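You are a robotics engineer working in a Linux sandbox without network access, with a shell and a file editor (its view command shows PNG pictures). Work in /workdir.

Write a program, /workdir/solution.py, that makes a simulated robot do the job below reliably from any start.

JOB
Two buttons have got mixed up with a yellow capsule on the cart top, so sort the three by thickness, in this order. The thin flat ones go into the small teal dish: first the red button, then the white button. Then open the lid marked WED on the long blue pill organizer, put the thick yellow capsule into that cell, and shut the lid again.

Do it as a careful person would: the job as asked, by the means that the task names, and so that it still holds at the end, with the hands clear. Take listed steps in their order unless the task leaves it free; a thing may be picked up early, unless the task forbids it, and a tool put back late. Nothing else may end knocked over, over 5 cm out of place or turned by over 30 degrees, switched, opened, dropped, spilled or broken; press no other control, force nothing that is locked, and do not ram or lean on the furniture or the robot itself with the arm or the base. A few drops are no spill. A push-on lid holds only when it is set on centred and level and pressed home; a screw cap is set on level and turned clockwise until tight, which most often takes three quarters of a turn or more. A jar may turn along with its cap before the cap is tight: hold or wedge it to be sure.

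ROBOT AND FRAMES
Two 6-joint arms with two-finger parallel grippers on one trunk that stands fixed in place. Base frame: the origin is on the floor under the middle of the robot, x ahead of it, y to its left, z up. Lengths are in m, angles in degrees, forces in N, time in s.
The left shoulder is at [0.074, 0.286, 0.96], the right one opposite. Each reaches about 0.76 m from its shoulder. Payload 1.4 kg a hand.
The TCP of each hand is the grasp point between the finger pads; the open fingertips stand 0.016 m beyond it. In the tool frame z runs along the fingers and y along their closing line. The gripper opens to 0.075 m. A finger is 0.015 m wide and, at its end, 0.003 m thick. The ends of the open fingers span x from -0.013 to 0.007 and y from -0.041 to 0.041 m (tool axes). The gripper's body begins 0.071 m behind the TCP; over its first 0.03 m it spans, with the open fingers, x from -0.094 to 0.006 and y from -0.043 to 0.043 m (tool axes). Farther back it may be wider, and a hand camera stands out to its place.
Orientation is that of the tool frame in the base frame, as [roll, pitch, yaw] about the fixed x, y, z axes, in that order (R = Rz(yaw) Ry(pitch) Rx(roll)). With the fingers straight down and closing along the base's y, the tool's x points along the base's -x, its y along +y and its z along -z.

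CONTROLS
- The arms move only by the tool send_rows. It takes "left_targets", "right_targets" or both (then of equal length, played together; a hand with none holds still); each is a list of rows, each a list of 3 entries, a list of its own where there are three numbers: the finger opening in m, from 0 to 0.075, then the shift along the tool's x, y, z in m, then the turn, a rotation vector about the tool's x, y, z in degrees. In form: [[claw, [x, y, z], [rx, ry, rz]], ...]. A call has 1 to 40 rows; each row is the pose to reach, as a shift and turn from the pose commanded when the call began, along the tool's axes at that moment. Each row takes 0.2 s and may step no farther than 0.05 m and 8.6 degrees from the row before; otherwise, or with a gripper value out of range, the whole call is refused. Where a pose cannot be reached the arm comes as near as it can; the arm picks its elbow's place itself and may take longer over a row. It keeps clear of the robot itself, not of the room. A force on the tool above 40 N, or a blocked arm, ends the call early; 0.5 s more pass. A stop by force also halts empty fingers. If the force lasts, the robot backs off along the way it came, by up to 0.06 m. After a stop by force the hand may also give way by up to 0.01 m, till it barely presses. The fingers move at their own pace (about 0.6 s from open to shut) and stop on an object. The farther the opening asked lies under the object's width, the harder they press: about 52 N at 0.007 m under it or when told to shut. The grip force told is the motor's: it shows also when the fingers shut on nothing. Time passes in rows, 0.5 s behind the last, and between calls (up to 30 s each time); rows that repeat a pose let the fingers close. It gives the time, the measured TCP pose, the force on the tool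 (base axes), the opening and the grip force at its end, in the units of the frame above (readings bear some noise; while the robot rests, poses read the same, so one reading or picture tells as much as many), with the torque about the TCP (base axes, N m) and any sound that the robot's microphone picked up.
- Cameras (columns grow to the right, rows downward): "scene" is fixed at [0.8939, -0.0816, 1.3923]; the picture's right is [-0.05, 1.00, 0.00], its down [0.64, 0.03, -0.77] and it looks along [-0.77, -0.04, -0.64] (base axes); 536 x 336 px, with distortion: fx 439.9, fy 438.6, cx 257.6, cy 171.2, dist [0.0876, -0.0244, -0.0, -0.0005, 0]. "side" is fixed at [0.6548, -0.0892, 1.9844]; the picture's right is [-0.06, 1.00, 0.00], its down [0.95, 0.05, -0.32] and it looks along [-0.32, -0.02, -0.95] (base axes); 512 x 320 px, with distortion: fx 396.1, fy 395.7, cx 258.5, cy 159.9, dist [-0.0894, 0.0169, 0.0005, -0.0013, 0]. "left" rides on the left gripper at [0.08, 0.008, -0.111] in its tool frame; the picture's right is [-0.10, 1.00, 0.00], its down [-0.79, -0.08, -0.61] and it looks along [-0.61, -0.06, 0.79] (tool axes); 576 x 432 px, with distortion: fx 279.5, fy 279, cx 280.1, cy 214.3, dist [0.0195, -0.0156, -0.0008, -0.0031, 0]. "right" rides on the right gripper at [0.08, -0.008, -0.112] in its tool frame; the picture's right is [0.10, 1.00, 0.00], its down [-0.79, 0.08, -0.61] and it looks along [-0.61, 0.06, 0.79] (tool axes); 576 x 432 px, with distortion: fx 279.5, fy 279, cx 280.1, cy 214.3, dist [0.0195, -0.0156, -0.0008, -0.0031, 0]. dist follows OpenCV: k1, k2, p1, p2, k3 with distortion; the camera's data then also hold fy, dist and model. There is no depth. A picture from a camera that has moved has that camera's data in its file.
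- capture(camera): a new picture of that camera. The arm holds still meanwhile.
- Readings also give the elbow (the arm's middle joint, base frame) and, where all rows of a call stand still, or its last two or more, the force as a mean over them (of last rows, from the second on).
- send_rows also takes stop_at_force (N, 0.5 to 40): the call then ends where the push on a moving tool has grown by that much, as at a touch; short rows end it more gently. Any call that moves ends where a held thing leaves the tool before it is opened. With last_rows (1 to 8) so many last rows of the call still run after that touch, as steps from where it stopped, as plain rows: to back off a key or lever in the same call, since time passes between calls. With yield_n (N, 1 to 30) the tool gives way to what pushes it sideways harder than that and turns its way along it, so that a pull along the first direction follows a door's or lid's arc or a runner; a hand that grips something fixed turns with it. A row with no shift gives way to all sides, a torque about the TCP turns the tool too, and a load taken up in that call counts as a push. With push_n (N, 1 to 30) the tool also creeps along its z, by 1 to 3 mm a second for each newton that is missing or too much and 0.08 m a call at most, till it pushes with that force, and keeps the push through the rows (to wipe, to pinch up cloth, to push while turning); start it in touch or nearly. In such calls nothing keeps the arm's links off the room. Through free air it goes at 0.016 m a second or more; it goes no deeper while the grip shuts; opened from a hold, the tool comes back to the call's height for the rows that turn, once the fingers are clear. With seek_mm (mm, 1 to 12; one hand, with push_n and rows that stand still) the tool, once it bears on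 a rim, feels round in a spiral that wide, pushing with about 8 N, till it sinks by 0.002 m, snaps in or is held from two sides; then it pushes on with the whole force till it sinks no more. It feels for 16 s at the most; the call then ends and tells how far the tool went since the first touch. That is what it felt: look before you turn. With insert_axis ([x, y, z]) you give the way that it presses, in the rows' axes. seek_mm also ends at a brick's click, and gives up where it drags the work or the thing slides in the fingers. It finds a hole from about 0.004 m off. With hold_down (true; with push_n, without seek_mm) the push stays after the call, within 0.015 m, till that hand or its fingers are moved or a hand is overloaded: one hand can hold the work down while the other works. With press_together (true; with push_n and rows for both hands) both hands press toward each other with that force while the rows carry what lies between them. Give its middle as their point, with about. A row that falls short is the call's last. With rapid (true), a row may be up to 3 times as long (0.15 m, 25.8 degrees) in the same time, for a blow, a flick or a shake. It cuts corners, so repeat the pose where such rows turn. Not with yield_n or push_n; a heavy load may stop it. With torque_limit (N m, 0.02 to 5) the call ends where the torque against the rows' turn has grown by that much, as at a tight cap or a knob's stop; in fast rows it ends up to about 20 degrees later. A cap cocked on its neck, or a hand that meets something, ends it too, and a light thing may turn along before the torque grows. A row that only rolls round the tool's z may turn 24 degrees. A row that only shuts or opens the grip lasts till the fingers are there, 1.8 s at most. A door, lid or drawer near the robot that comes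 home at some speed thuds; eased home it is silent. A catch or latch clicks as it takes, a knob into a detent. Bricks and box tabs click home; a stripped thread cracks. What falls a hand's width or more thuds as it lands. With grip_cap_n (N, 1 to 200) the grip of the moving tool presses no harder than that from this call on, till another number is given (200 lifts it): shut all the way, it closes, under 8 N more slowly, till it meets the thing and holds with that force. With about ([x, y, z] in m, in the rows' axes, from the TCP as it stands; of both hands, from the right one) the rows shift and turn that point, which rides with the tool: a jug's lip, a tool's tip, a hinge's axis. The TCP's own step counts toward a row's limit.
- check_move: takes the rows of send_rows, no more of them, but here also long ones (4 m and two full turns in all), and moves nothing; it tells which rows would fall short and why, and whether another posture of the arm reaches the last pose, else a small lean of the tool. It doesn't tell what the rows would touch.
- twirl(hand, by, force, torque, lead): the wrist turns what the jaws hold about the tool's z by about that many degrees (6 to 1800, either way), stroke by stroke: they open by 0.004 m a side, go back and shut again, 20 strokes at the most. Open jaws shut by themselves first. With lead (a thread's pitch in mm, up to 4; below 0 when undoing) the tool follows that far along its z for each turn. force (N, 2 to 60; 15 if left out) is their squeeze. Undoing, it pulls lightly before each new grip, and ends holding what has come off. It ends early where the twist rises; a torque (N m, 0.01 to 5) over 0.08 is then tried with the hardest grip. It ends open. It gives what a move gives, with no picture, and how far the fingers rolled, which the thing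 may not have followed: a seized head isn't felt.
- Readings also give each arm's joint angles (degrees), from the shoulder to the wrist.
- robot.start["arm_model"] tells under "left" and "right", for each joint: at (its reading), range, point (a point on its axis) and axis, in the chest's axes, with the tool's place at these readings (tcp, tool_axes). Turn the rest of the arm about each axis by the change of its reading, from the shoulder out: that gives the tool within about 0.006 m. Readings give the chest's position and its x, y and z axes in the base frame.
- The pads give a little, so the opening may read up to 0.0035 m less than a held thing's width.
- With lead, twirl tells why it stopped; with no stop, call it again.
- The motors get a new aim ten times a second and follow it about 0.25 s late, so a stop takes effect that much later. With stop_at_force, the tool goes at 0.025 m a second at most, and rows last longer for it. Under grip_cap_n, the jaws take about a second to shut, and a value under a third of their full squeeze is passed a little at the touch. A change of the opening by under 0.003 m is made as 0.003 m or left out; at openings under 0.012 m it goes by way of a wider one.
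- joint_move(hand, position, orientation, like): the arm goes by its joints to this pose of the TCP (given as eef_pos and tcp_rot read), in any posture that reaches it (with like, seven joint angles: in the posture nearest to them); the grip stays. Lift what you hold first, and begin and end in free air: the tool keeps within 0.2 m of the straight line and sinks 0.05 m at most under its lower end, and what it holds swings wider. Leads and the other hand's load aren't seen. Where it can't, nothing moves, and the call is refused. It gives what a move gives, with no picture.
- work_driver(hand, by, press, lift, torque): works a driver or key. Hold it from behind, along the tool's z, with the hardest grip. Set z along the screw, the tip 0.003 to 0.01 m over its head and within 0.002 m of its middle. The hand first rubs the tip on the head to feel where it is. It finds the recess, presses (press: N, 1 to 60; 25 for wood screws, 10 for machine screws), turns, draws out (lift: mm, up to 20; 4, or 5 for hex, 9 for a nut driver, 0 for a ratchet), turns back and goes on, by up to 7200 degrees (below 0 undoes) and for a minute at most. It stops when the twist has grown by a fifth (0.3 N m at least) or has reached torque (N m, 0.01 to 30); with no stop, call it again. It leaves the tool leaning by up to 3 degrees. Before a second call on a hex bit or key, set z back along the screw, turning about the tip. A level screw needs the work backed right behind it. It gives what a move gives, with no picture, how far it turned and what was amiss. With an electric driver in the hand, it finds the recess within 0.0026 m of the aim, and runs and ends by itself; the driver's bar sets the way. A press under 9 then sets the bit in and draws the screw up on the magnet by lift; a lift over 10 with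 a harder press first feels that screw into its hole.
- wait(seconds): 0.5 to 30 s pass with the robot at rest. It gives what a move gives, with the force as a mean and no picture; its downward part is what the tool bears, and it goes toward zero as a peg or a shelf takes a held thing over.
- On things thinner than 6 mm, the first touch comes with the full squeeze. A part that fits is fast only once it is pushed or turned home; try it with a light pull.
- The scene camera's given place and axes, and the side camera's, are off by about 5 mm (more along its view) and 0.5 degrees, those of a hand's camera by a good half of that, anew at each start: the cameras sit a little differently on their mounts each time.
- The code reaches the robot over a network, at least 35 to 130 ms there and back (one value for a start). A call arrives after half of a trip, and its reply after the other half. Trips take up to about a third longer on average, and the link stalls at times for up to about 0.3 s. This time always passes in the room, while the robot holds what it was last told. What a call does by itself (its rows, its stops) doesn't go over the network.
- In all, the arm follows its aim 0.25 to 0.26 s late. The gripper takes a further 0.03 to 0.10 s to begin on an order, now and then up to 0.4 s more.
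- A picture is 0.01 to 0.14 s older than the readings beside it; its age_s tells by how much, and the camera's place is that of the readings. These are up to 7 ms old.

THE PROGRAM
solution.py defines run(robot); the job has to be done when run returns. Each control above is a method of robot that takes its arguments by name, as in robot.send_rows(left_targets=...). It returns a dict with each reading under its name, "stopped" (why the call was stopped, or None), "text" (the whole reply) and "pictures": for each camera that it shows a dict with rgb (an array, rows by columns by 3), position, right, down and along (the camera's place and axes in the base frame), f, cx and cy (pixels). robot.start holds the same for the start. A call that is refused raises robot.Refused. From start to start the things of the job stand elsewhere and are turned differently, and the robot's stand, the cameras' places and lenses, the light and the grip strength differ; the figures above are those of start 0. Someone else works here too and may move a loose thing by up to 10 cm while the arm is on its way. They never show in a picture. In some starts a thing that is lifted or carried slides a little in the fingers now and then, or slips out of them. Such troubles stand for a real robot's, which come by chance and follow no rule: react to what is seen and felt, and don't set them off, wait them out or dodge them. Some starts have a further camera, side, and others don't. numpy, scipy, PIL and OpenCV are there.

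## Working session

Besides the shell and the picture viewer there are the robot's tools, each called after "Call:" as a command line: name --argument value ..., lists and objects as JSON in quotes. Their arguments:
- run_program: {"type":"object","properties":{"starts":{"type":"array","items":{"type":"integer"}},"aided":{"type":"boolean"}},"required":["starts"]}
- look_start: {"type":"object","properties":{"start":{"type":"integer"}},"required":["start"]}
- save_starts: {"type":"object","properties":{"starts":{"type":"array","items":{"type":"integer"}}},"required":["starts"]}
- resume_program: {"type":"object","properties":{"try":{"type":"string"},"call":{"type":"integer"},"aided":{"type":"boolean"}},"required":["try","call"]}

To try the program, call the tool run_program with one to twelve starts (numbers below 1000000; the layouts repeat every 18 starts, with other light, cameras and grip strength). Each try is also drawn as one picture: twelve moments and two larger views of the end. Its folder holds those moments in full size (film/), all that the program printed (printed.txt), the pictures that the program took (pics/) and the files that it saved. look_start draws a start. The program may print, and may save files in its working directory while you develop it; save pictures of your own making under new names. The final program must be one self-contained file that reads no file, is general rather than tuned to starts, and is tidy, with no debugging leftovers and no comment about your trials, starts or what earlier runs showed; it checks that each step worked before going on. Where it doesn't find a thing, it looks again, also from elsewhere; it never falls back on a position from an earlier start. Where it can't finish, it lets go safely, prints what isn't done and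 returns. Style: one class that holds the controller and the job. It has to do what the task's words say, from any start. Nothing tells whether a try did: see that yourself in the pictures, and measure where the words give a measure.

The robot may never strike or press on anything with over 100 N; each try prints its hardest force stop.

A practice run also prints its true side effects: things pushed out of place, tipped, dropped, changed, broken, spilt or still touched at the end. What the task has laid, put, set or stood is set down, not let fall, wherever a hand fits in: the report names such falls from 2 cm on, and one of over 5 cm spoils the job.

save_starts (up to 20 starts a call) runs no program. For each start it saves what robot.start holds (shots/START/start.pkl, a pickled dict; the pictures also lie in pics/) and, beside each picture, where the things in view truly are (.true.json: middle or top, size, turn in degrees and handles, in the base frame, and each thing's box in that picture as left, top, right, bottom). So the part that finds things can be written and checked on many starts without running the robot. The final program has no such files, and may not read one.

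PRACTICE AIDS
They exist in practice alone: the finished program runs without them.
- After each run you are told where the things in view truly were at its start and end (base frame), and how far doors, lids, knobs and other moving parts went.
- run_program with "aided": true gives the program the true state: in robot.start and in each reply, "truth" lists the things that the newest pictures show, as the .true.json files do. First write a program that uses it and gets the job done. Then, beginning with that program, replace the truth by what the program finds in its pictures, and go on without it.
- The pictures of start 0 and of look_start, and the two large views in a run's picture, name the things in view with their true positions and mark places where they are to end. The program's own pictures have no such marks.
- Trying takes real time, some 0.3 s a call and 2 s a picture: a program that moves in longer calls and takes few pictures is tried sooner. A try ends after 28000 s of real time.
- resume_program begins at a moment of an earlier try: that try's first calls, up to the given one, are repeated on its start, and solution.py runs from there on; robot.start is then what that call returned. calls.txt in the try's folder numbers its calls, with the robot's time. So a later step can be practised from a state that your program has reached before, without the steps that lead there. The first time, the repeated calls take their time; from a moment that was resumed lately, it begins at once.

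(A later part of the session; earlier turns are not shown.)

```bash
cd /workdir; cat src/a_head.py src/a_init.py src/e_job.py
```

```text
"""Put two buttons into a dish and a capsule into the WED cell of a pill organizer.

The arms' readings are off by millimetres and degrees, so every picture is used twice: the
outlines of the known shapes tell where the things are, and also where the camera truly is.
Lengths are in metres and angles in degrees.
"""
from contextlib import suppress
from functools import lru_cache
from itertools import product
from types import SimpleNamespace

import cv2
import numpy as np
from scipy import ndimage
from scipy.optimize import least_squares
from scipy.spatial.transform import Rotation

HANDS = ("left", "right")
SIDE, OTHER = {"left": 1, "right": -1}, {"left": "right", "right": "left"}
RED, WHITE, CAPSULE, DISH, ORGANIZER = "red button", "white button", "capsule", "dish", "organizer"
SMALL = (RED, WHITE, CAPSULE)
DAYS = ("SUN", "MON", "TUE", "WED", "THU", "FRI", "SAT")
UP = np.array([0.0, 0.0, 1.0])

# The organizer's frame: origin under its middle, x toward the hinges, y along the row of cells.
BODY = np.array([0.025, 0.126, 0.024])
CELL_PITCH, CELL_FLOOR = 0.0357, 0.004
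LID_LENGTH, LID_WIDTH, LID_TOP = 0.0613, 0.034, 0.0256
HINGE_X, HINGE_Z = 0.0255, 0.025
BUTTON_RADIUS, BUTTON_HEIGHT = 0.0126, 0.003
CAPSULE_RADII = np.array([0.012, 0.005, 0.005])
DISH_RADIUS, DISH_FOOT, DISH_HEIGHT, DISH_FLOOR = 0.0502, 0.034, 0.0202, 0.006

# A finger's sections: place along the tool's z, its two edges in x, and its thickness.
FINGER = ((0.016, -0.0057, 0.0052, 0.0026), (-0.006, -0.028, 0.0037, 0.0079),
          (-0.024, -0.045, 0.005, 0.013), (-0.054, -0.075, 0.006, 0.023), (-0.071, -0.094, 0.006, 0.023))
FINGER_END = FINGER[0][0]
TIP = np.array([0.0, 0.0, FINGER_END])
HEEL = TIP + [FINGER[0][2], 0.0, 0.0]
OPEN, CARRY = 0.075, 0.04
JOINT_LAG = np.array([0.1, 0.55, 0.4, 0.2, 0.2, 0.2])
ELBOW, LEAST_BEND, MOST_LEAD = 2, 30.0, 8.3
JOINT_STIFFNESS = np.array([1.4, 1.4, 1.4, 0.35, 0.2, 0.2])


def turn(axis, degrees):
    return Rotation.from_euler(axis, degrees, degrees=True).as_matrix()


def from_vector(degrees):
    return cv2.Rodrigues(np.radians(np.asarray(degrees, float)))[0]


def to_vector(matrix):
    return Rotation.from_matrix(matrix).as_rotvec(degrees=True)


def hand_axes(yaw, lean, roll=0.0):
    """Tool axes with the fingers leant from straight down toward a heading, then rolled."""
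    return turn("z", yaw) @ turn("y", 180 - lean) @ turn("z", roll)


def between(start, end, step, swing, least=1):
    """Poses after one pose up to another, in steps of at most this length and this turn."""
    shift, spin = end[0] - start[0], to_vector(end[1] @ start[1].T)
    count = max(int(max(np.linalg.norm(shift) / step, np.linalg.norm(spin) / swing)) + 1, least)
    return [(start[0] + shift * k / count, from_vector(spin * k / count) @ start[1]) for k in range(1, count + 1)]


def box(xs, ys, zs):
    return np.array(list(product(xs, ys, zs)), float)


def ring(radius, height, count=32):
    angle = np.arange(count) * 2 * np.pi / count
    return np.c_[radius * np.cos(angle), radius * np.sin(angle), np.full(count, height)]


def ellipsoid(radii):
    slices = [ring(np.sin(a), np.cos(a), 20) for a in np.linspace(0.05, np.pi - 0.05, 15)]
    return np.concatenate(slices)[:, ::-1] * radii


SOLIDS = {
    RED: np.r_[ring(BUTTON_RADIUS, 0), ring(BUTTON_RADIUS, BUTTON_HEIGHT)],
    WHITE: np.r_[ring(BUTTON_RADIUS, 0), ring(BUTTON_RADIUS, BUTTON_HEIGHT)],
    CAPSULE: ellipsoid(CAPSULE_RADII) + CAPSULE_RADII[2] * UP,
    DISH: np.r_[ring(DISH_FOOT, 0, 48), ring(DISH_RADIUS, DISH_HEIGHT, 48)],
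}
LINES = [np.ones((1, 27), np.uint8), np.ones((27, 1), np.uint8), np.eye(21, dtype=np.uint8),
         np.eye(21, dtype=np.uint8)[::-1].copy()]


def organizer_solids(cell_y, lid_angle):
    """The body, the shut lids on either side of a cell, and that cell's lid."""
    front, end = HINGE_X - LID_LENGTH, 3 * CELL_PITCH + LID_WIDTH / 2
    lid = box((-LID_LENGTH, 0), (cell_y - LID_WIDTH / 2, cell_y + LID_WIDTH / 2),
              (BODY[2] - HINGE_Z, LID_TOP - HINGE_Z))
    solids = [box((-BODY[0], BODY[0]), (-BODY[1], BODY[1]), (0, BODY[2])),
              lid @ turn("y", lid_angle).T + [HINGE_X, 0, HINGE_Z]]
    for side in (-1, 1):
        solids.append(box((front, HINGE_X), (cell_y + side * LID_WIDTH / 2, side * end),
                          (BODY[2], LID_TOP)))
    return solids


def lid_point(radius, angle):
    """A point of the cell's lid, this far from the hinge."""
    return [HINGE_X, 0, HINGE_Z] + turn("y", angle) @ [-radius, 0, 0]


def finger_solids(gap, sections):
    return [np.concatenate([box((far, near), (side * gap / 2, side * (gap / 2 + thick)), (z,))
                            for z, far, near, thick in sections]) for side in (-1, 1)]


@lru_cache
def hand_points(gap):
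    """Points that outline the gripper, its camera and the wrist, in the tool's frame."""
    sections = np.array(FINGER)[::-1]
    points = []
    for z in np.arange(FINGER_END, sections[0, 0], -0.005):
        far, near, thick = (np.interp(z, sections[:, 0], sections[:, k]) for k in (1, 2, 3))
        points.append(box(np.linspace(far, near, 4), np.outer((-1, 1), (gap / 2, gap / 2 + thick)).ravel(), (z,)))
    points.append(box(np.linspace(-0.094, 0.02, 7), np.linspace(-0.048, 0.048, 7), (-0.071, -0.088, -0.105)))
    points.append(box((0.055, 0.08, 0.105), np.linspace(-0.028, 0.028, 4), np.linspace(-0.098, -0.145, 4)))
    points += [ring(radius, z, 12) for radius, z in ((0.04, -0.13), (0.04, -0.16), (0.06, -0.2))]
    return np.concatenate(points)


def tip_pose(point, axes, tip=TIP):
    """The pose that brings a point of the tool, by default between the fingertips, to a place."""
    return point - axes @ tip, axes


def shifted(pose, shift):
    return pose[0] + shift, pose[1]


def box_distance(points, low, high):
    beyond = np.maximum(low - points, points - high)
    return np.linalg.norm(np.maximum(beyond, 0), axis=1) + np.minimum(beyond.max(1), 0)


def silhouette(solid, position, axes):
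    local = (solid - position) @ axes
    flat = local[:, :2] / np.maximum(local[:, 2:], 0.01)
    return flat[cv2.convexHull(flat.astype(np.float32), returnPoints=False).ravel()]


def outline_error(rays, solids, position, axes):
    """Signed distance of image points, at unit focal length, from the solids' joint outline."""
    error = np.full(len(rays), np.inf)
    for solid in solids:
        hull = silhouette(solid, position, axes)
        edge = np.roll(hull, -1, 0) - hull
        normal = np.c_[edge[:, 1], -edge[:, 0]] / np.linalg.norm(edge, axis=1)[:, None]
        error = np.minimum(error, (rays @ normal.T - (normal * hull).sum(1)).max(1))
    return error


def soften(error, scale):
    """Residuals whose squares add up to a Cauchy loss."""
    return np.sign(error) * scale * np.sqrt(np.log1p((error / scale) ** 2))


def trace(mask, score, backdrop, reach=2.5):
    """Subpixel points on the rim of a mask, where a trusted backdrop lies outside of it."""
    contours = cv2.findContours(mask.astype(np.uint8), cv2.RETR_EXTERNAL, cv2.CHAIN_APPROX_NONE)[0]
    if not contours:
        return np.zeros((0, 2))
    rim = np.concatenate(contours).reshape(-1, 2)
    smooth = cv2.GaussianBlur(mask.astype(np.float32), (0, 0), 1.5)
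    normal = -np.c_[cv2.Sobel(smooth, -1, 1, 0)[rim[:, 1], rim[:, 0]],
                    cv2.Sobel(smooth, -1, 0, 1)[rim[:, 1], rim[:, 0]]]
    normal /= np.linalg.norm(normal, axis=1)[:, None] + 1e-9
    steps = np.linspace(-reach, reach + 1, 15)
    across = rim[:, None] + normal[:, None] * steps[:, None]
    value = ndimage.map_coordinates(score, [across[..., 1], across[..., 0]], order=1, mode="nearest")
    inside, outside = value[:, :2].mean(1), value[:, -2:].mean(1)
    share = np.clip((value - outside[:, None]) / (inside - outside + 1e-9)[:, None], 0, 1)
    offset = steps[0] + ((share[:, 1:] + share[:, :-1]) / 2 * np.diff(steps)).sum(1)
    beyond = rim + normal * (reach + 1.5)
    trusted = ndimage.map_coordinates(backdrop.astype(np.uint8), beyond.T[::-1], order=0) > 0
    return (rim + normal * offset[:, None])[trusted & (inside > outside) & normal.any(1)]


def to_rays(view, pixels):
    if len(pixels) == 0:
        return np.zeros((0, 2))
    pixels = np.array(pixels, float).reshape(-1, 1, 2)
    return cv2.undistortPoints(pixels, view.matrix, view.dist).reshape(-1, 2)


def evidence(view, rim, mask):
    """Rays through the rim of a thing, and a few through its inside."""
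    inside = np.argwhere(ndimage.binary_erosion(mask))[:, ::-1]
    return to_rays(view, rim), to_rays(view, inside[::len(inside) // 40 + 1])


def misfit(view, seen, solids, position, axes):
    """Pixels by which a rim lies off the solids' outline, and by which an inside lies beyond it."""
    error = outline_error(np.concatenate(seen), solids, position, axes) * view.focal
    return error[:len(seen[0])], np.maximum(error[len(seen[0]):], 0)


def to_pixels(view, points):
    """Where points of the room show in a view; far outside it if they can't be seen."""
    local = (np.asarray(points, float) - view.position) @ view.axes
    x, y = np.moveaxis(local[..., :2] / np.maximum(local[..., 2:], 1e-3), -1, 0)
    k1, k2, p1, p2, k3 = view.dist
    r2 = x * x + y * y
    gain = 1 + r2 * (k1 + r2 * (k2 + r2 * k3))
    bent = np.stack([x * gain + 2 * p1 * x * y + p2 * (r2 + 2 * x * x),
                     y * gain + 2 * p2 * x * y + p1 * (r2 + 2 * y * y)], -1)
    pixels = bent * np.diag(view.matrix)[:2] + view.matrix[:2, 2]
    return np.where((r2 < 2.5)[..., None], pixels, -1e4)


def on_level(view, rays, height):
    """Where rays meet a level plane; very far off if they pass above it."""
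    way = np.c_[rays, np.ones(len(rays))] @ view.axes.T
    return view.position + way * ((height - view.position[2]) / np.minimum(way[:, 2:], -1e-4))


def sample(view, image, points):
    """An image's values at a two-dimensional array of points of the room."""
    pixels = to_pixels(view, points).astype(np.float32)
    return cv2.remap(image.astype(np.float32), pixels[..., 0], pixels[..., 1], cv2.INTER_LINEAR)


def grid(xs, ys, height):
    return np.stack(np.broadcast_arrays(xs[:, None], ys[None, :], height), -1)


def colours(rgb):
    """Masks of the colours that matter, and for each thing a score that is high on it."""
    red, green, blue = np.moveaxis(rgb, -1, 0)
    r, g, b = np.moveaxis(cv2.GaussianBlur(rgb, (0, 0), 0.8), -1, 0)
    total = r + g + b + 15
    masks = {
        "wood": ((r - b) / total > 0.05) & (r > 20) & (g > 0.5 * r) & (g < 1.05 * r) & (g > b),
        "bluish": (b - g) / total > -0.012,
        ORGANIZER: ((b - r) / total > 0.08) & ((b - g) / total > 0.06),
        DISH: ((g - r) / total > 0.07) & ((b - g) / total < 0.05) & (b > 0.65 * g),
        RED: ((r - g) / total > 0.24) & ((g - b) / total < 0.1),
    }
    near_wood = masks["wood"] & (cv2.blur(masks[ORGANIZER].astype(np.float32), (121, 121)) > 0.001)
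    warmth = np.median(((r + g) / 2 / (b + 1))[near_wood]) if near_wood.any() else 2.0
    scores = {
        ORGANIZER: blue - red,
        DISH: green + blue - 2 * red,
        RED: red - 2 * green + blue,
        WHITE: rgb.min(2) - 0.8 / warmth * rgb.max(2),
        CAPSULE: (red + green) / 2 - 0.75 * warmth * blue,
    }
    return masks, scores

class PillSorter:
    """The controller and the job."""

    def __init__(self, robot):
        self.robot = robot
        self.reading = dict(robot.start)
        self.arms = {hand: self.make_arm(hand) for hand in HANDS}
        self.error = {camera: np.zeros(6) for camera in robot.start["pictures"]}
        self.aligned = set()
        self.top = self.reading["chest position"][2] - 0.15
        self.things = {}
        self.cell_y, self.lid_angle = 0.0, 0.0
        self.free_to = -np.inf
        self.hand, self.stopped = None, ""
        self.clicked = self.next_lid_lifted = False
        self.tried = []

    def make_arm(self, hand):
        model, picture = self.reading["arm_model"][hand], self.reading["pictures"][hand]
        joints = [k for k, axis in enumerate(model["axis"]) if any(axis)]
        chest, chest_axes = np.array(self.reading["chest position"]), np.array(self.reading["chest axes"])
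        position, tool = self.read_pose(hand)
        place = tool.T @ (picture["position"] - position)
        axes = tool.T @ np.array([picture["right"], picture["down"], picture["along"]]).T
        return SimpleNamespace(
            joints=joints, angles=np.array(model["at"])[joints], limits=np.array(model["range"])[joints],
            points=np.array(model["point"])[joints] @ chest_axes + chest,
            axes=np.array(model["axis"])[joints] @ chest_axes, tcp=position, tool=tool,
            camera_given=place, camera_place=place, camera_axes=Rotation.from_matrix(axes).as_matrix(),
            calibrated=False, parked=False, gap=min(self.reading[hand + "_finger_gap"], OPEN), aim=(position, tool),
            lead=np.array([-JOINT_LAG, JOINT_LAG]), rising=np.zeros(len(joints), int))

    def read_pose(self, hand):
        return np.array(self.reading[hand + "_eef_pos"]), turn("xyz", self.reading[hand + "_tcp_rot"])

    # ---- Looking about ----

    def park(self, hand):
        if not self.arms[hand].parked:
            side = SIDE[hand]
            self.travel(hand, tip_pose(np.array([0.26, side * 0.28, self.top + 0.15]), hand_axes(-side * 15, 14)), 0.12)
            self.arms[hand].parked = True

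    def use(self, hand):
        """Let one hand work, with the other out of its way and its own camera calibrated."""
        self.park(OTHER[hand])
        self.hand, self.arms[hand].parked = hand, False
        for ahead in (0.01, 0.03, -0.09):
            if not self.arms[hand].calibrated and ORGANIZER in self.things:
                if hand not in self.aligned:
                    self.look_down(self.on_organizer([-0.05, 0, 0]))
                self.grip(hand, OPEN)
                self.look_down(self.on_organizer([ahead, -0.06 * (hand == "right"), 0]), 0.07, 25)

    def look_down(self, spot, height=0.12, lean=10):
        """Look at the cart top from over a spot, as nearly as the working hand may go there."""
        hand = self.hand
        y = min(spot[1], 0.11 if hand == "right" else max(self.free_to - 0.12, 0.0))
        point = np.array([max(spot[0] - 0.02, 0.33), max(y, -0.11) if hand == "left" else y, self.top + height])
        view = self.choose(hand, [
            SimpleNamespace(gap=self.arms[hand].gap, pose=tip_pose(point, hand_axes(heading, lean + more)),
                            cost=0.3 * more + 0.1 * abs(heading))
            for heading, more in product((0, -20 * SIDE[hand]), range(0, 41, 5))], spare=5)
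        if view:
            self.travel(hand, view.pose, 0.07)
        return self.look(hand)

    def search(self, name):
        """Look for a thing where it last was, then all over the cart top."""
        middle = self.things.get(ORGANIZER, [0.47, 0.0])[:2]
        spots = [self.things[name]] if name in self.things else []
        spots += [np.add(middle, step) for step in
< truncated lines 331-365 >
        for _ in range(3):
            if not self.glide(self.hand, [shifted(pose, -depth * UP)], 0.03, touching=True):
                return
            before, height = height, self.pose(self.hand)[0][2] - pose[0][2] - 0.005 * abs(pose[1][2, 0])
            if height < 0.001:
                return
            if before - height < 0.0005:
                break
            depth += height
        self.relax(self.hand)

    def pick_up(self, name, plan_goal):
        """One attempt to take a small thing, if possible with a hand that also reaches its goal.
        Gives the grasp if the thing is held."""
        self.search(name)
        grasps = [grasp for hand in HANDS if (grasp := self.plan_grasp(hand, name))]
        if not grasps:
            raise RuntimeError(f"the {name} can't be reached")
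        planned = self.things[name].copy()
        grasp = max(grasps, key=lambda g: g.merit + 3 * (g.hand == self.hand) + 15 * bool(plan_goal(g))
                    - 150 * max(-SIDE[g.hand] * planned[1] - 0.12, 0))
        hand = grasp.hand
        self.tried.append(grasp)
        self.use(hand)

        def over(height):
            place = self.things[name]
            return tip_pose(np.r_[place[:2], self.floor_under(name, place) + height], grasp.pose[1])

        self.grip(hand, grasp.gap)
        self.travel(hand, over(0.045))
        for height in (0.02, 0.01):
            found = self.look(hand, SMALL if height > 0.01 else [name]).found
            turned = abs((self.things[name][2] - planned[2] + 90) % 180 - 90) * (name == CAPSULE)
            if name not in found or self.moved(name, planned) > 0.012 or turned > 20:
                return None
            self.settle(hand, over(height), 0.003 if height > 0.01 else 0.001)
        self.touch_down(over(0.0))
        self.squeeze(name)
        if self.holds(name):
            self.glide(hand, [tip_pose(self.tip(hand) * [1, 1, 0] + (self.top + CARRY) * UP, grasp.pose[1])], 0.05)
        if self.holds(name):
            del self.things[name]
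            self.tried.clear()
            return grasp
        self.release(grasp.gap)
        return None

    def release(self, gap):
        self.grip(self.hand, gap)
        self.glide(self.hand, [shifted(self.pose(self.hand), 0.04 * UP)], 0.05)

    def carry(self, name, *poses):
        """Take the held thing low over the cart top through these poses. Tells whether it is still held."""
        for pose in poses:
            if self.holds(name):
                self.travel(self.hand, pose, CARRY)
        return self.holds(name)

    def set_down(self, name, goal):
        self.settle(self.hand, shifted(goal.pose, 0.012 * UP), 0.002)
        self.touch_down(goal.pose)
        self.things[name] = np.r_[self.tip(self.hand)[:2], goal.heading]
        self.release(goal.gap)

    def set_aside(self, name, grasp):
        goal = self.plan_aside(grasp)
        if not goal:
            raise RuntimeError(f"there is no room for the {name}")
        if self.carry(name, shifted(goal.pose, CARRY * UP)):
            self.set_down(name, goal)

    def move(self, name, plan_goal, put, arrived):
        """Take a small thing to its goal till it is seen there. A hand that doesn't reach
        the goal leaves the thing for the other hand."""
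        for _ in range(8):
            grasp = self.pick_up(name, plan_goal)
            if grasp:
                (put if plan_goal(grasp) else self.set_aside)(name, grasp)
                if arrived(name):
                    return
        raise RuntimeError(f"the {name} couldn't be moved")

    # ---- The buttons ----

    def put_in_dish(self, name, grasp):
        """Set the held button down in the dish, going round the organizer's end."""
        x, y, _ = self.in_organizer(self.tip(self.hand))
        if y > -BODY[1]:
            self.carry(name, tip_pose(self.on_organizer([x, -BODY[1] - 0.025, CARRY]), grasp.pose[1]))
        for _ in range(5):
            goal, planned = self.plan_dish(grasp), self.things[DISH].copy()
            if not goal:
                return self.set_aside(name, grasp)
            if not self.carry(name, shifted(goal.pose, (CARRY - DISH_FLOOR) * UP)):
                return
            if DISH not in self.look(self.hand, [other for other in (RED, WHITE) if other != name]).found:
                self.look("scene", ())
                continue
            shift = (self.things[DISH] - planned) * [1, 1, 0]
            if np.linalg.norm(shift) < 0.012:
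                goal.pose = shifted(goal.pose, shift)
                return self.set_down(name, goal)
        self.set_aside(name, grasp)

    def seen_in_dish(self, name):
        self.search(name)
        return self.in_dish(self.things[name])

    def sort_button(self, name):
        self.move(name, self.plan_dish, self.put_in_dish, self.seen_in_dish)

    # ---- The lid ----

    def at_cell(self, point, plan, tip=TIP):
        """The planned way to hold the tool, with its tip at a point reckoned from the cell."""
        return tip_pose(self.on_organizer(np.add(point, [0, self.cell_y, 0])),
                        turn("z", self.things[ORGANIZER][2]) @ plan.axes, tip)

    def look_at_lid(self):
        """Look at the organizer from above, and take the lid's angle from its outline."""
        for ahead in (0.0, -0.04, 0.03):
            view = self.look_down(self.on_organizer([ahead, self.cell_y, 0]))
            if ORGANIZER in view.found and view.anchored:
                self.measure_lid(view)
                return view
            self.look("scene", ())
        raise RuntimeError("the organizer is nowhere to be seen")

    def hold_organizer(self):
        """Bear on a shut lid with the right hand, for the organizer is light and loose."""
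        point = [-0.012, -0.078, LID_TOP]
        plan = self.plan_at_cell("right", point, 0.0, [
            (heading, lean, 0, 0.1 * abs(heading - 75) + 0.3 * abs(lean - 34))
            for heading, lean in product(range(55, 96, 5), (26, 30, 34, 38))], spare=12)
        if not plan:
            raise RuntimeError("the organizer can't be held")
        self.arms["right"].parked = False
        self.grip("right", 0.0, 20.0)
        planned = self.things[ORGANIZER]
        self.travel("right", self.at_cell(point + 0.035 * UP, plan), 0.07)
        if not self.organizer_stays(planned):
            return False
        self.settle("right", self.at_cell(point + 0.012 * UP, plan), 0.002)
        self.glide("right", [self.at_cell(point + 0.003 * UP, plan)], 0.02, touching=True)
        return (self.bear("right", -8 * UP) and self.bear("right", -16 * UP)
                and self.send("right", [self.arms["right"].aim] * 3, push_n=12.0, hold_down=True)
                and self.organizer_stays(planned))

    def organizer_stays(self, place):
        found = self.look("left", ()).found
        return ORGANIZER in found and np.all(np.abs(self.things[ORGANIZER] - place) < [0.01, 0.01, 5])

    def undo_catch(self, plan, offset):
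        """With the jaws slanting, one finger gets under the lid's lip and the other onto the next
        lid, which is thus kept shut. Squeezing step by step lifts the lip till the catch gives."""
        y = offset - 0.0225
        self.grip("left", plan.gap)
        self.settle("left", self.at_cell([-0.055, y, 0.035], plan), 0.003)
        self.settle("left", self.at_cell([-0.046, y, 0.025], plan), 0.001)
        self.glide("left", [self.at_cell([-0.0235, y, 0.025], plan)], 0.02, touching=True)
        self.grip("left", 0.02)
        self.glide("left", [self.at_cell([-0.0245, y, 0.012], plan)], 0.02, touching=True)
        self.bear("left", -11 * UP)
        height, force = self.pose("left")[0][2], 0.0
        for gap in (0.0165, 0.013, 0.0095, 0.006, 0.0025):
            calm = self.grip("left", gap, 55.0, rows=4) and self.pose("left")[0][2] < height + 0.008
            before, force = force, self.reading["left_grasp_force"]
            if not calm or force < before - 2.5:
                break
        self.next_lid_lifted |= not calm
        self.grip("left", 0.02)
        self.relax("left")
        self.grip("left", plan.gap)
        self.glide("left", [self.at_cell([-0.05, y, 0.033], plan), self.at_cell([-0.065, y, 0.045], plan)], 0.04)

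    def swing_lid(self, plan):
        """Raise the lid on the lower finger. A finger that stays behind tells that the catch still holds."""
        self.grip("left", 0.04)
        self.look("left", ())
        finger = TIP + [0, self.arms["left"].gap / 2, 0]
        before, under = (self.at_cell([x, -0.005, 0.016], plan, finger) for x in (-0.046, -0.028))
        arc = [self.at_cell(lid_point(0.052, angle) - [0, 0.004, 0], plan, finger) for angle in range(10, 107, 16)]
        self.settle("left", before, 0.002)
        self.glide("left", [under], 0.03, touching=True)
        self.glide("left", arc[:2], 0.03, touching=True)
        if arc[1][0][2] - self.pose("left")[0][2] > 0.01:
            self.glide("left", [under, before], 0.03, touching=True)
            self.glide("left", [self.at_cell([-0.065, -0.0225, 0.045], plan)], 0.04)
            return False
        self.glide("left", arc[2:], 0.04, touching=True)
        self.glide("left", [self.at_cell([-0.065, 0, 0.09], plan, finger)], 0.05)
        self.lid_angle = 104.0
        return True

    def plan_catch(self):
        plan = self.plan_at_cell("left", [-0.0245, -0.024, 0.025], 0.026, [
            (heading, lean, -69, abs(heading + 3) + abs(lean - 65))
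            for heading, lean in product((-13, -8, -3, 2, 7), (59, 62, 65))], (ORGANIZER, CAPSULE))
        if not plan:
            raise RuntimeError("the lid can't be reached")
        return plan

    def lid_is_free(self, name):
        """Whether a thing is seen to lie out of the way of the hand that undoes the catch."""
        self.search(name)
        plan = self.plan_catch()
        others = [other for other in self.things if other != name]
        return min(self.clearance(self.at_cell([x, -0.024, 0.025], plan), plan.gap, others)
                   for x in (-0.046, -0.0245)) > 0.008

    def open_lid(self):
        self.use("left")
        if not self.lid_is_free(CAPSULE):
            self.move(CAPSULE, self.plan_aside, self.set_aside, self.lid_is_free)
            self.use("left")
        self.look_at_lid()
        pinched = False
        for offset in (0.0, 0.002, -0.002, 0.004, -0.004):
            plan = self.plan_catch()
            self.grip("left", plan.gap)
            self.travel("left", self.at_cell([-0.075, -0.055, 0.065], plan), 0.06)
            if self.hold_organizer() and not (pinched and self.swing_lid(plan)):
                self.undo_catch(plan, offset)
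                self.swing_lid(plan)
                pinched = True
            self.relax("right")
            self.glide("right", [shifted(self.pose("right"), 0.05 * UP)], 0.05)
            self.use("left")
            self.look_at_lid()
            if self.lid_angle > 90:
                return
            if self.lid_angle > 0:
                self.lower_lid(self.plan_press())
                self.look_at_lid()
        raise RuntimeError("the lid doesn't open")

    def plan_press(self):
        plan = self.plan_at_cell(self.hand, [0.07, 0.0, 0.066], 0.0,
                                 [(0, lean, 0, 0.3 * abs(lean - 18)) for lean in range(10, 51, 2)], spare=15, tip=HEEL)
        if not plan:
            raise RuntimeError("the open lid can't be reached")
        return plan

    def lower_lid(self, plan):
        """Push the lid down from behind with shut fingers."""
        hand, behind = self.hand, np.array([0.07, 0.0, 0.066])
        self.grip(hand, 0.0, 20.0)
        self.travel(hand, self.at_cell(behind + 0.045 * UP, plan, HEEL), 0.11)
        self.look(hand, ())
        self.settle(hand, self.at_cell(behind + 0.03 * UP, plan, HEEL), 0.004)
        way = [behind] + [lid_point(0.043, angle) + 0.003 * UP for angle in (90, 70, 50, 30, 14)]
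        self.glide(hand, [self.at_cell(point, plan, HEEL) for point in way], 0.04, touching=True)
        self.lid_angle = 0.0

    def press_lid(self, plan, y, most):
        """Press a lid home, over the organizer's base so as not to tip it.
        Gives the force at which its catch clicked, if it did."""
        hand, way = self.hand, turn("z", self.things[ORGANIZER][2]) @ [0.12, 0, -1]
        self.clicked = False
        self.settle(hand, self.at_cell([-0.018, y, 0.048], plan, HEEL), 0.0015)
        self.glide(hand, [self.at_cell([-0.018, y, 0.028], plan, HEEL)], 0.02, touching=True)
        for force in (5, 9, 13, 17, 21, 26, 31, 36):
            self.bear(hand, force * way, briefly=force > 20)
            if self.clicked or force > most:
                break
        self.bear(hand, 3 * way)
        self.glide(hand, [shifted(self.pose(hand), 0.05 * UP)], 0.04)
        return force if self.clicked else None

    def shut_lid(self):
        for _ in range(3):
            self.look_at_lid()
            plan = self.plan_press()
            self.lower_lid(plan)
            force = self.press_lid(plan, 0.0, np.inf)
            if force:
                if self.next_lid_lifted:
                    self.press_lid(plan, -CELL_PITCH, force)
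                return
        raise RuntimeError("the lid doesn't click shut")

    # ---- The capsule ----

    def put_in_cell(self, name, grasp):
        """Bring the held capsule over the cell from the front and let it go inside."""
        hand, plan = self.hand, self.plan_cell(grasp)
        if not self.carry(name, self.at_cell([-0.065, 0, CARRY], plan)):
            return
        for point, within in (([-0.002, 0, CARRY], 0.002), ([-0.002, 0, 0.033], 0.0008)):
            self.look(hand, ())
            self.settle(hand, self.at_cell(point, plan), within)
        if self.holds(name):
            self.glide(hand, [self.at_cell([-0.002, 0, 0.013], plan)], 0.02, touching=True)
            self.release(max(self.reading[hand + "_finger_gap"] + 0.005, 0.014))

    def seen_in_cell(self, name):
        return self.cell_is_filled(self.look_down(self.on_organizer([0.04, self.cell_y, 0]), 0.11))

    def fill_cell(self):
        self.move(CAPSULE, self.plan_cell, self.put_in_cell, self.seen_in_cell)

    # ---- The job ----

    def work(self):
        steps = [("find the things", self.survey),
                 ("put the red button into the dish", lambda: self.sort_button(RED)),
                 ("put the white button into the dish", lambda: self.sort_button(WHITE)),
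                 ("open the WED lid", self.open_lid),
                 ("put the capsule into the WED cell", self.fill_cell),
                 ("shut the WED lid", self.shut_lid)]
        try:
            while steps:
                steps[0][1]()
                del steps[0]
        except (RuntimeError, self.robot.Refused) as trouble:
            print(f"Stopped, as {trouble}. Not done: {', '.join(words for words, _ in steps)}.")
        for hand in HANDS:
            self.park(hand)
```

```bash
cd /workdir; sed -n 28,75p src/e_job.py; cat src/c_motion.py src/d_plan.py
```

```text
                            cost=0.3 * more + 0.1 * abs(heading))
            for heading, more in product((0, -20 * SIDE[hand]), range(0, 41, 5))], spare=5)
        if view:
            self.travel(hand, view.pose, 0.07)
        return self.look(hand)

    def search(self, name):
        """Look for a thing where it last was, then all over the cart top."""
        middle = self.things.get(ORGANIZER, [0.47, 0.0])[:2]
        spots = [self.things[name]] if name in self.things else []
        spots += [np.add(middle, step) for step in
                  ((-0.06, -0.1), (-0.06, 0.07), (0.05, -0.12), (-0.09, -0.22), (0.06, 0.04), (-0.12, -0.02))]
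        if not any(name in self.look_down(spot).found for spot in spots):
            raise RuntimeError(f"the {name} is nowhere to be seen")

    def survey(self):
        pictures = self.robot.start["pictures"]
        for _ in range(2):
            self.measure_top(self.make_view("scene", pictures["scene"]))
        self.measure(self.make_view("scene", pictures["scene"]), ())
        self.use("right")
        for name in (ORGANIZER, DISH):
            if name not in self.things:
                self.search(name)

    # ---- Picking and placing ----

    def holds(self, name):
        low, high = (0.005, 0.013) if name == CAPSULE else (0.015, 0.029)
        return low < self.reading[self.hand + "_finger_gap"] < high and self.feels_load(self.hand)

    def squeeze(self, name):
        """Close the fingers on a small thing. The first touch would crush the capsule,
        so the fingers are sent only a little under its width."""
        if name != CAPSULE:
            self.grip(self.hand, 0.0, 25.0)
            return
        for gap in 2 * CAPSULE_RADII[1] - np.array([0.0015, 0.0021, 0.0027]):
            self.grip(self.hand, gap + 0.006)
            self.grip(self.hand, gap, 7.0, rows=8)
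            if self.reading[self.hand + "_grasp_force"] > 2:
                return

    def touch_down(self, pose):
        """Lower the fingertips till they bear lightly on what lies under this pose."""
        depth, height = 0.003, np.inf
        for _ in range(3):
            if not self.glide(self.hand, [shifted(pose, -depth * UP)], 0.03, touching=True):

    # ---- Moving ----

    def forward(self, hand, angles):
        """The tool's pose as it would be read at these joint angles, and its Jacobian."""
        arm = self.arms[hand]
        spin, shift, points, axes = np.eye(3), np.zeros(3), [], []
        for point, axis, change in zip(arm.points, arm.axes, angles - arm.angles):
            points.append(spin @ point + shift)
            axes.append(spin @ axis)
            step = from_vector(axis * change)
            shift, spin = shift + spin @ (point - step @ point), spin @ step
        position = spin @ arm.tcp + shift
        return position, spin @ arm.tool, np.c_[np.cross(axes, position - np.array(points)), axes].T

    def inverse(self, hand, pose, angles):
        """Joint angles within the limits that come nearest to a pose, its position first."""
        low, high = (self.arms[hand].limits + [1.5, -1.5]).T
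        weight = np.repeat([1.0, 0.1], 3)
        for _ in range(40):
            position, tool, jacobian = self.forward(hand, angles)
            miss = weight * np.r_[pose[0] - position, cv2.Rodrigues(pose[1] @ tool.T)[0].ravel()]
            jacobian = weight[:, None] * jacobian
            for _ in range(2):
                step = np.degrees(np.linalg.solve(jacobian.T @ jacobian + 1e-5 * np.eye(6), jacobian.T @ miss))
                jacobian = jacobian * ~((angles <= low) & (step < 0) | (angles >= high) & (step > 0))
            angles = np.clip(angles + step / max(1.0, np.abs(step).max() / 15), low, high)
            if np.abs(step).max() < 0.005:
                break
        return angles

    def joint_angles(self, hand):
        angles = np.array(self.reading[hand + "_joint angles"])[self.arms[hand].joints]
        return self.inverse(hand, self.read_pose(hand), angles)

    def pose(self, hand):
        """Where the tool truly is, as far as the pictures have told."""
        position, tool = self.read_pose(hand)
        return position + self.error[hand][:3] / 1000, from_vector(self.error[hand][3:]) @ tool

    def as_read(self, hand, pose):
        return pose[0] - self.error[hand][:3] / 1000, from_vector(-self.error[hand][3:]) @ pose[1]

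    def send(self, hand, aims, **options):
        """Command a hand through these poses. Tells whether it went all the way."""
        arm = self.arms[hand]
        for first in range(0, len(aims), 40):
            batch, (position, tool) = aims[first:first + 40], arm.aim
            rows = [[arm.gap, (tool.T @ (p - position)).tolist(), to_vector(tool.T @ r).tolist()] for p, r in batch]
            reply = self.robot.send_rows(**{hand + "_targets": rows}, **options)
            self.reading.update(reply)
            self.clicked |= "click" in str(reply.get("heard"))
            self.stopped = reply["stopped"] or ""
            if self.stopped or "out of reach" in reply["text"]:
                self.reading.update(self.robot.wait(seconds=0.5))
                self.relax(hand)
                if self.stopped:
                    self.arms[OTHER[hand]].aim = self.read_pose(OTHER[hand])
                return False
            arm.aim = batch[-1]
        return True

    def relax(self, hand):
        """Command a hand to be where it is. It then presses no more, and its command is known."""
        self.arms[hand].aim = self.read_pose(hand)
        with suppress(self.robot.Refused):
            self.reading.update(self.robot.joint_move(
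                hand=hand, position=self.reading[hand + "_eef_pos"], orientation=self.reading[hand + "_tcp_rot"],
                like=self.reading[hand + "_joint angles"]))

    def feels_load(self, hand):
        return self.reading[hand + "_grasp_force"] > 1.3

    def glide(self, hand, poses, speed=0.1, touching=False):
        """Move along straight lines through true poses. Each joint is led by as much as it
        trails in its direction, which is learnt anew from every move through free air.
        A thing that only stirred in the fingers is carried on."""
        arm = self.arms[hand]
        here, way = self.read_pose(hand), [self.joint_angles(hand)]
        for goal in (self.as_read(hand, pose) for pose in poses):
            for pose in between(here, goal, 0.2 * speed, 6.0):
                angles = self.inverse(hand, pose, way[-1])
                way += list(np.linspace(way[-1], angles, int(np.abs(angles - way[-1])[:4].max() / 4) + 2)[1:])
            here = goal
        aims = [arm.aim]
        for before, angles in zip(way, way[1:]):
            arm.rising = np.where(np.abs(angles - before) > 0.1, angles > before, arm.rising)
            led = np.clip(angles + np.choose(arm.rising, arm.lead), *(arm.limits + [0.5, -0.5]).T)
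            aims += between(aims[-1], self.forward(hand, led)[:2], 0.045, 8.0)
        last = aims.pop()
        aims += [between(aims[-1], last, 1.0, 360.0, 4)[2]] + [last] * 4
        for _ in range(4):
            if self.send(hand, aims[1:]):
                break
            if touching or "held thing" not in self.stopped or not self.feels_load(hand):
                return False
            nearest = np.argmin([np.linalg.norm(aim[0] - arm.aim[0]) for aim in aims[:-1]])
            aims = [arm.aim] + between(arm.aim, aims[nearest], 0.02, 6.0) + aims[nearest + 1:]
        else:
            return False
        if not touching:
            lead = np.clip(led - self.joint_angles(hand), -2.5, 2.5)
            arm.lead[arm.rising, np.arange(6)] = lead
            arm.lead[1 - arm.rising, np.arange(6)] = np.where(
                arm.rising, np.minimum(arm.lead[0], lead), np.maximum(arm.lead[1], lead))
        return True

    def settle(self, hand, pose, within=0.0008, speed=0.05):
        """Bring the tool onto a true pose in free air."""
        for _ in range(4):
            if not self.glide(hand, [pose], speed):
                return False
            if np.linalg.norm(self.pose(hand)[0] - pose[0]) < within:
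                return True
        return np.linalg.norm(self.pose(hand)[0] - pose[0]) < within + 0.003

    def grip(self, hand, gap, force=200.0, rows=3):
        arm = self.arms[hand]
        arm.gap = gap
        return self.send(hand, [arm.aim] * rows, grip_cap_n=force)

    def look(self, camera, names=SMALL):
        view = self.make_view(camera, self.robot.capture(camera=camera)["pictures"][camera])
        if camera in HANDS and not self.arms[camera].calibrated:
            self.calibrate_camera(view)
            view.position, view.axes = self.camera_pose(view, view.error)
        return self.measure(view, names)

    def tip(self, hand, tip=TIP):
        position, tool = self.pose(hand)
        return position + tool @ tip

    def on_organizer(self, point):
        """Points of the organizer's frame in the room."""
        x, y, yaw = self.things[ORGANIZER]
        return point @ turn("z", yaw).T + [x, y, self.top]

    def in_organizer(self, point):
        return (point - self.on_organizer(np.zeros(3))) @ turn("z", self.things[ORGANIZER][2])

    def bear(self, hand, force, briefly=False):
        """Press on what the tool touches, by leading each soft joint as this force needs.
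        A long lead is taken back within the call, or the arm would count as blocked."""
        arm = self.arms[hand]
        angles = self.joint_angles(hand)
        torque = self.forward(hand, angles)[2][:3].T @ force
        lead = np.choose(torque > 0, arm.lead) * np.tanh(np.abs(torque) / 0.2) + torque / JOINT_STIFFNESS
        if not briefly:
            lead /= max(np.abs(lead).max() / MOST_LEAD, 1.0)
        pose = self.forward(hand, np.clip(angles + lead, *(arm.limits + [0.5, -0.5]).T))[:2]
        aims = between(arm.aim, pose, 0.004, 2.0) + [pose]
        return self.send(hand, aims + briefly * ([pose] + between(pose, arm.aim, 0.01, 4.0)))

    # ---- Planning ----

    def reach(self, hand, pose):
        """Joint angles for a true pose, and the degrees that they have to spare (below 0: out of reach)."""
        arm, (position, tool) = self.arms[hand], self.as_read(hand, pose)
        angles = self.inverse(hand, (position, tool), np.r_[arm.angles[:-1], 0.0])
        reached = self.forward(hand, angles)
        miss = 1000 * np.linalg.norm(reached[0] - position) + np.linalg.norm(to_vector(reached[1] @ tool.T))
        return angles, min(np.abs(angles[:, None] - arm.limits).min(), angles[ELBOW] - LEAST_BEND) - miss

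    def clearance(self, pose, gap, ignored):
        """How far a hand keeps from the things, and its body from the cart top."""
        points = hand_points(gap) @ pose[1].T + pose[0]
        room = [points[hand_points(gap)[:, 2] < -0.03, 2] - self.top]
        for name, place in self.things.items():
            if name in ignored:
                continue
            local = (points - [*place[:2], self.floor_under(name, place)]) @ from_vector(place[2] * UP)
            if name == ORGANIZER:
                on_lid = (local - [HINGE_X, self.cell_y, HINGE_Z]) @ turn("y", self.lid_angle)
                room.append(box_distance(local, [HINGE_X - LID_LENGTH, -BODY[1], -1], [*BODY[:2], LID_TOP]))
                room.append(box_distance(on_lid, [-LID_LENGTH, -LID_WIDTH / 2, 0], [0, LID_WIDTH / 2, 0]))
            elif name == DISH:
                upright = np.c_[np.hypot(local[:, 0], local[:, 1]), local[:, 2]]
                room.append(box_distance(upright, [DISH_FOOT + 0.006, -1], [DISH_RADIUS, DISH_HEIGHT]))
            else:
                room.append(box_distance(local, np.r_[SOLIDS[name].min(0)[:2], -1], SOLIDS[name].max(0)))
        return min(distances.min() for distances in room)

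    def crowding(self, pose, gap):
        """How far a hand comes into the zone around whatever stands on the left of the cart top."""
        if ORGANIZER not in self.things:
            return 0.0
        points = hand_points(gap) @ pose[1].T + pose[0]
        outside = np.c_[self.things[ORGANIZER][0] - 0.1 - points[:, 0], self.free_to - points[:, 1]]
        return max(0.055 - box_distance(outside, -np.inf, 0.0).min(), 0.0)

    def choose(self, hand, options, ignored=(), spare=8.0):
        """The option whose pose the hand reaches with the most room and at the least cost."""
        for option in options:
            option.room = self.clearance(option.pose, option.gap, ignored)
            option.merit = 1000 * min(option.room, 0.012) - 250 * self.crowding(option.pose, option.gap) - option.cost
        best = None
        for option in sorted(options, key=lambda o: -o.merit):
            if option.room < -0.002 or best and option.merit <= best.merit:
                continue
            left_over = self.reach(hand, option.pose)[1]
            option.merit -= max(spare - left_over, 0)
            option.left_over = left_over
            if left_over > 2 and (not best or option.merit > best.merit):
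                best = option
        return best

    def travel(self, hand, goal, height=0.05, ignored=()):
        """Go up, across and down to a true pose, by the lowest way that keeps clear."""
        start, first, last = self.pose(hand), self.joint_angles(hand), self.reach(hand, goal)[0]
        tilt, gap = from_vector(self.error[hand][3:]), self.arms[hand].gap
        shares = np.linspace(0, 1, 13)
        spins = [tilt @ self.forward(hand, first + share * (last - first))[1] for share in shares]
        tips = [pose[0] + pose[1] @ TIP for pose in (start, goal)]
        best, best_merit = None, -np.inf
        for rise, pull in product((0, 0.02, 0.05, 0.08), (0, 0.04, 0.08)):
            way = tips[0] + np.outer(shares, tips[1] - tips[0]) - np.outer(np.sin(np.pi * shares), [pull, 0, 0])
            way[:, 2] = np.maximum(way[:, 2], self.top + height + rise)
            poses = [tip_pose(*pair) for pair in zip(way, spins)]
            rooms = [min(self.clearance(p, gap, ignored), 0.012) - 0.25 * self.crowding(p, gap) for p in poses]
            merit = sum(rooms) - 0.1 * rise - 0.15 * pull
            if merit > best_merit:
                best, best_merit = poses, merit
        return self.glide(hand, best + [goal], 0.12)

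    def plan_grasp(self, hand, name):
        """A pose with the fingertips on the cart top on either side of a small thing,
        if possible unlike those that have just failed."""
        x, y, yaw = self.things[name]
        point = np.array([x, y, self.floor_under(name, self.things[name])])
        headings = [(heading, 0) for heading in range(-150, 151, 15)]
        if name == CAPSULE:
            headings = [((yaw + skew + flip + 180) % 360 - 180, skew)
                        for skew in (0, -12, 12, -24, 24, -36, 36) for flip in (0, 180)]
        gaps = (0.034, 0.024) if name == CAPSULE else (0.046, 0.036)
        options = [SimpleNamespace(name=name, hand=hand, gap=gap, heading=heading, lean=lean,
                                   pose=tip_pose(point, hand_axes(heading, lean)),
                                   cost=0.15 * abs(lean - 12) + 0.02 * abs(heading) + 0.006 * skew ** 2 + 2 * (gap < gaps[0]))
                   for (heading, skew), lean, gap in product(headings, (-6, 3, 12, 20, 28, 36), gaps)]
        for option, failed in product(options, self.tried):
            option.cost += 4 * (abs(option.heading - failed.heading) + abs(option.lean - failed.lean) < 14)
        return self.choose(hand, options, ignored=[name])

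    def plan_dish(self, grasp):
        """A pose with the fingertips on the dish's floor, beside what lies there already."""
        middle = np.r_[self.things[DISH][:2], self.top + DISH_FLOOR]
        options = []
        for heading, lean, ahead in product(range(-60, 91, 15), (3, 12, 20, 28, 36, 44), (-0.015, 0.015)):
            point = middle + turn("z", heading) @ [ahead, 0, 0]
            overlap = sum(max(0.029 - np.hypot(*(place - point)[:2]), 0)
                          for name, place in self.things.items() if name in SMALL)
            options.append(SimpleNamespace(
                gap=0.034, heading=heading, pose=tip_pose(point, hand_axes(heading, lean)),
                cost=0.15 * abs(lean - grasp.lean) + 0.02 * abs(heading - grasp.heading) + 1000 * overlap))
        return self.choose(grasp.hand, options, spare=22)

    def plan_aside(self, grasp):
        """A free place before the organizer that both hands reach, and where the lid's catch stays in reach."""
        heading, options = self.things[ORGANIZER][2], []
        for y, lean in product((-0.12, -0.09, -0.065, 0.045, 0.07), (12, 20, 28, 36)):
            point = self.on_organizer([-0.068, self.cell_y + y, 0])
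            options.append(SimpleNamespace(
                gap=grasp.gap, heading=heading, pose=tip_pose(point, hand_axes(heading, lean)),
                cost=0.15 * abs(lean - grasp.lean) + 100 * max(abs(point[1]) - 0.1, 0) + 10 * abs(y)))
        return self.choose(grasp.hand, options, ignored=[grasp.name])

    def plan_at_cell(self, hand, point, gap, poses, ignored=(ORGANIZER,), spare=8.0, tip=TIP):
        """Tool axes for work at a point reckoned from the cell, out of (heading, lean, roll, cost)."""
        options = [SimpleNamespace(gap=gap, axes=hand_axes(*pose[:3]), cost=pose[3]) for pose in poses]
        for option in options:
            option.pose = self.at_cell(point, option, tip)
        return self.choose(hand, options, ignored, spare)

    def plan_cell(self, grasp):
        """The hand leans far enough to keep its sloping fingers off the open lid."""
        return self.plan_at_cell(grasp.hand, [0, 0, 0.013], 0.01,
                                 [(0, lean, 0, 0.3 * lean) for lean in range(22, 39, 2)], (ORGANIZER, CAPSULE), 15)
```

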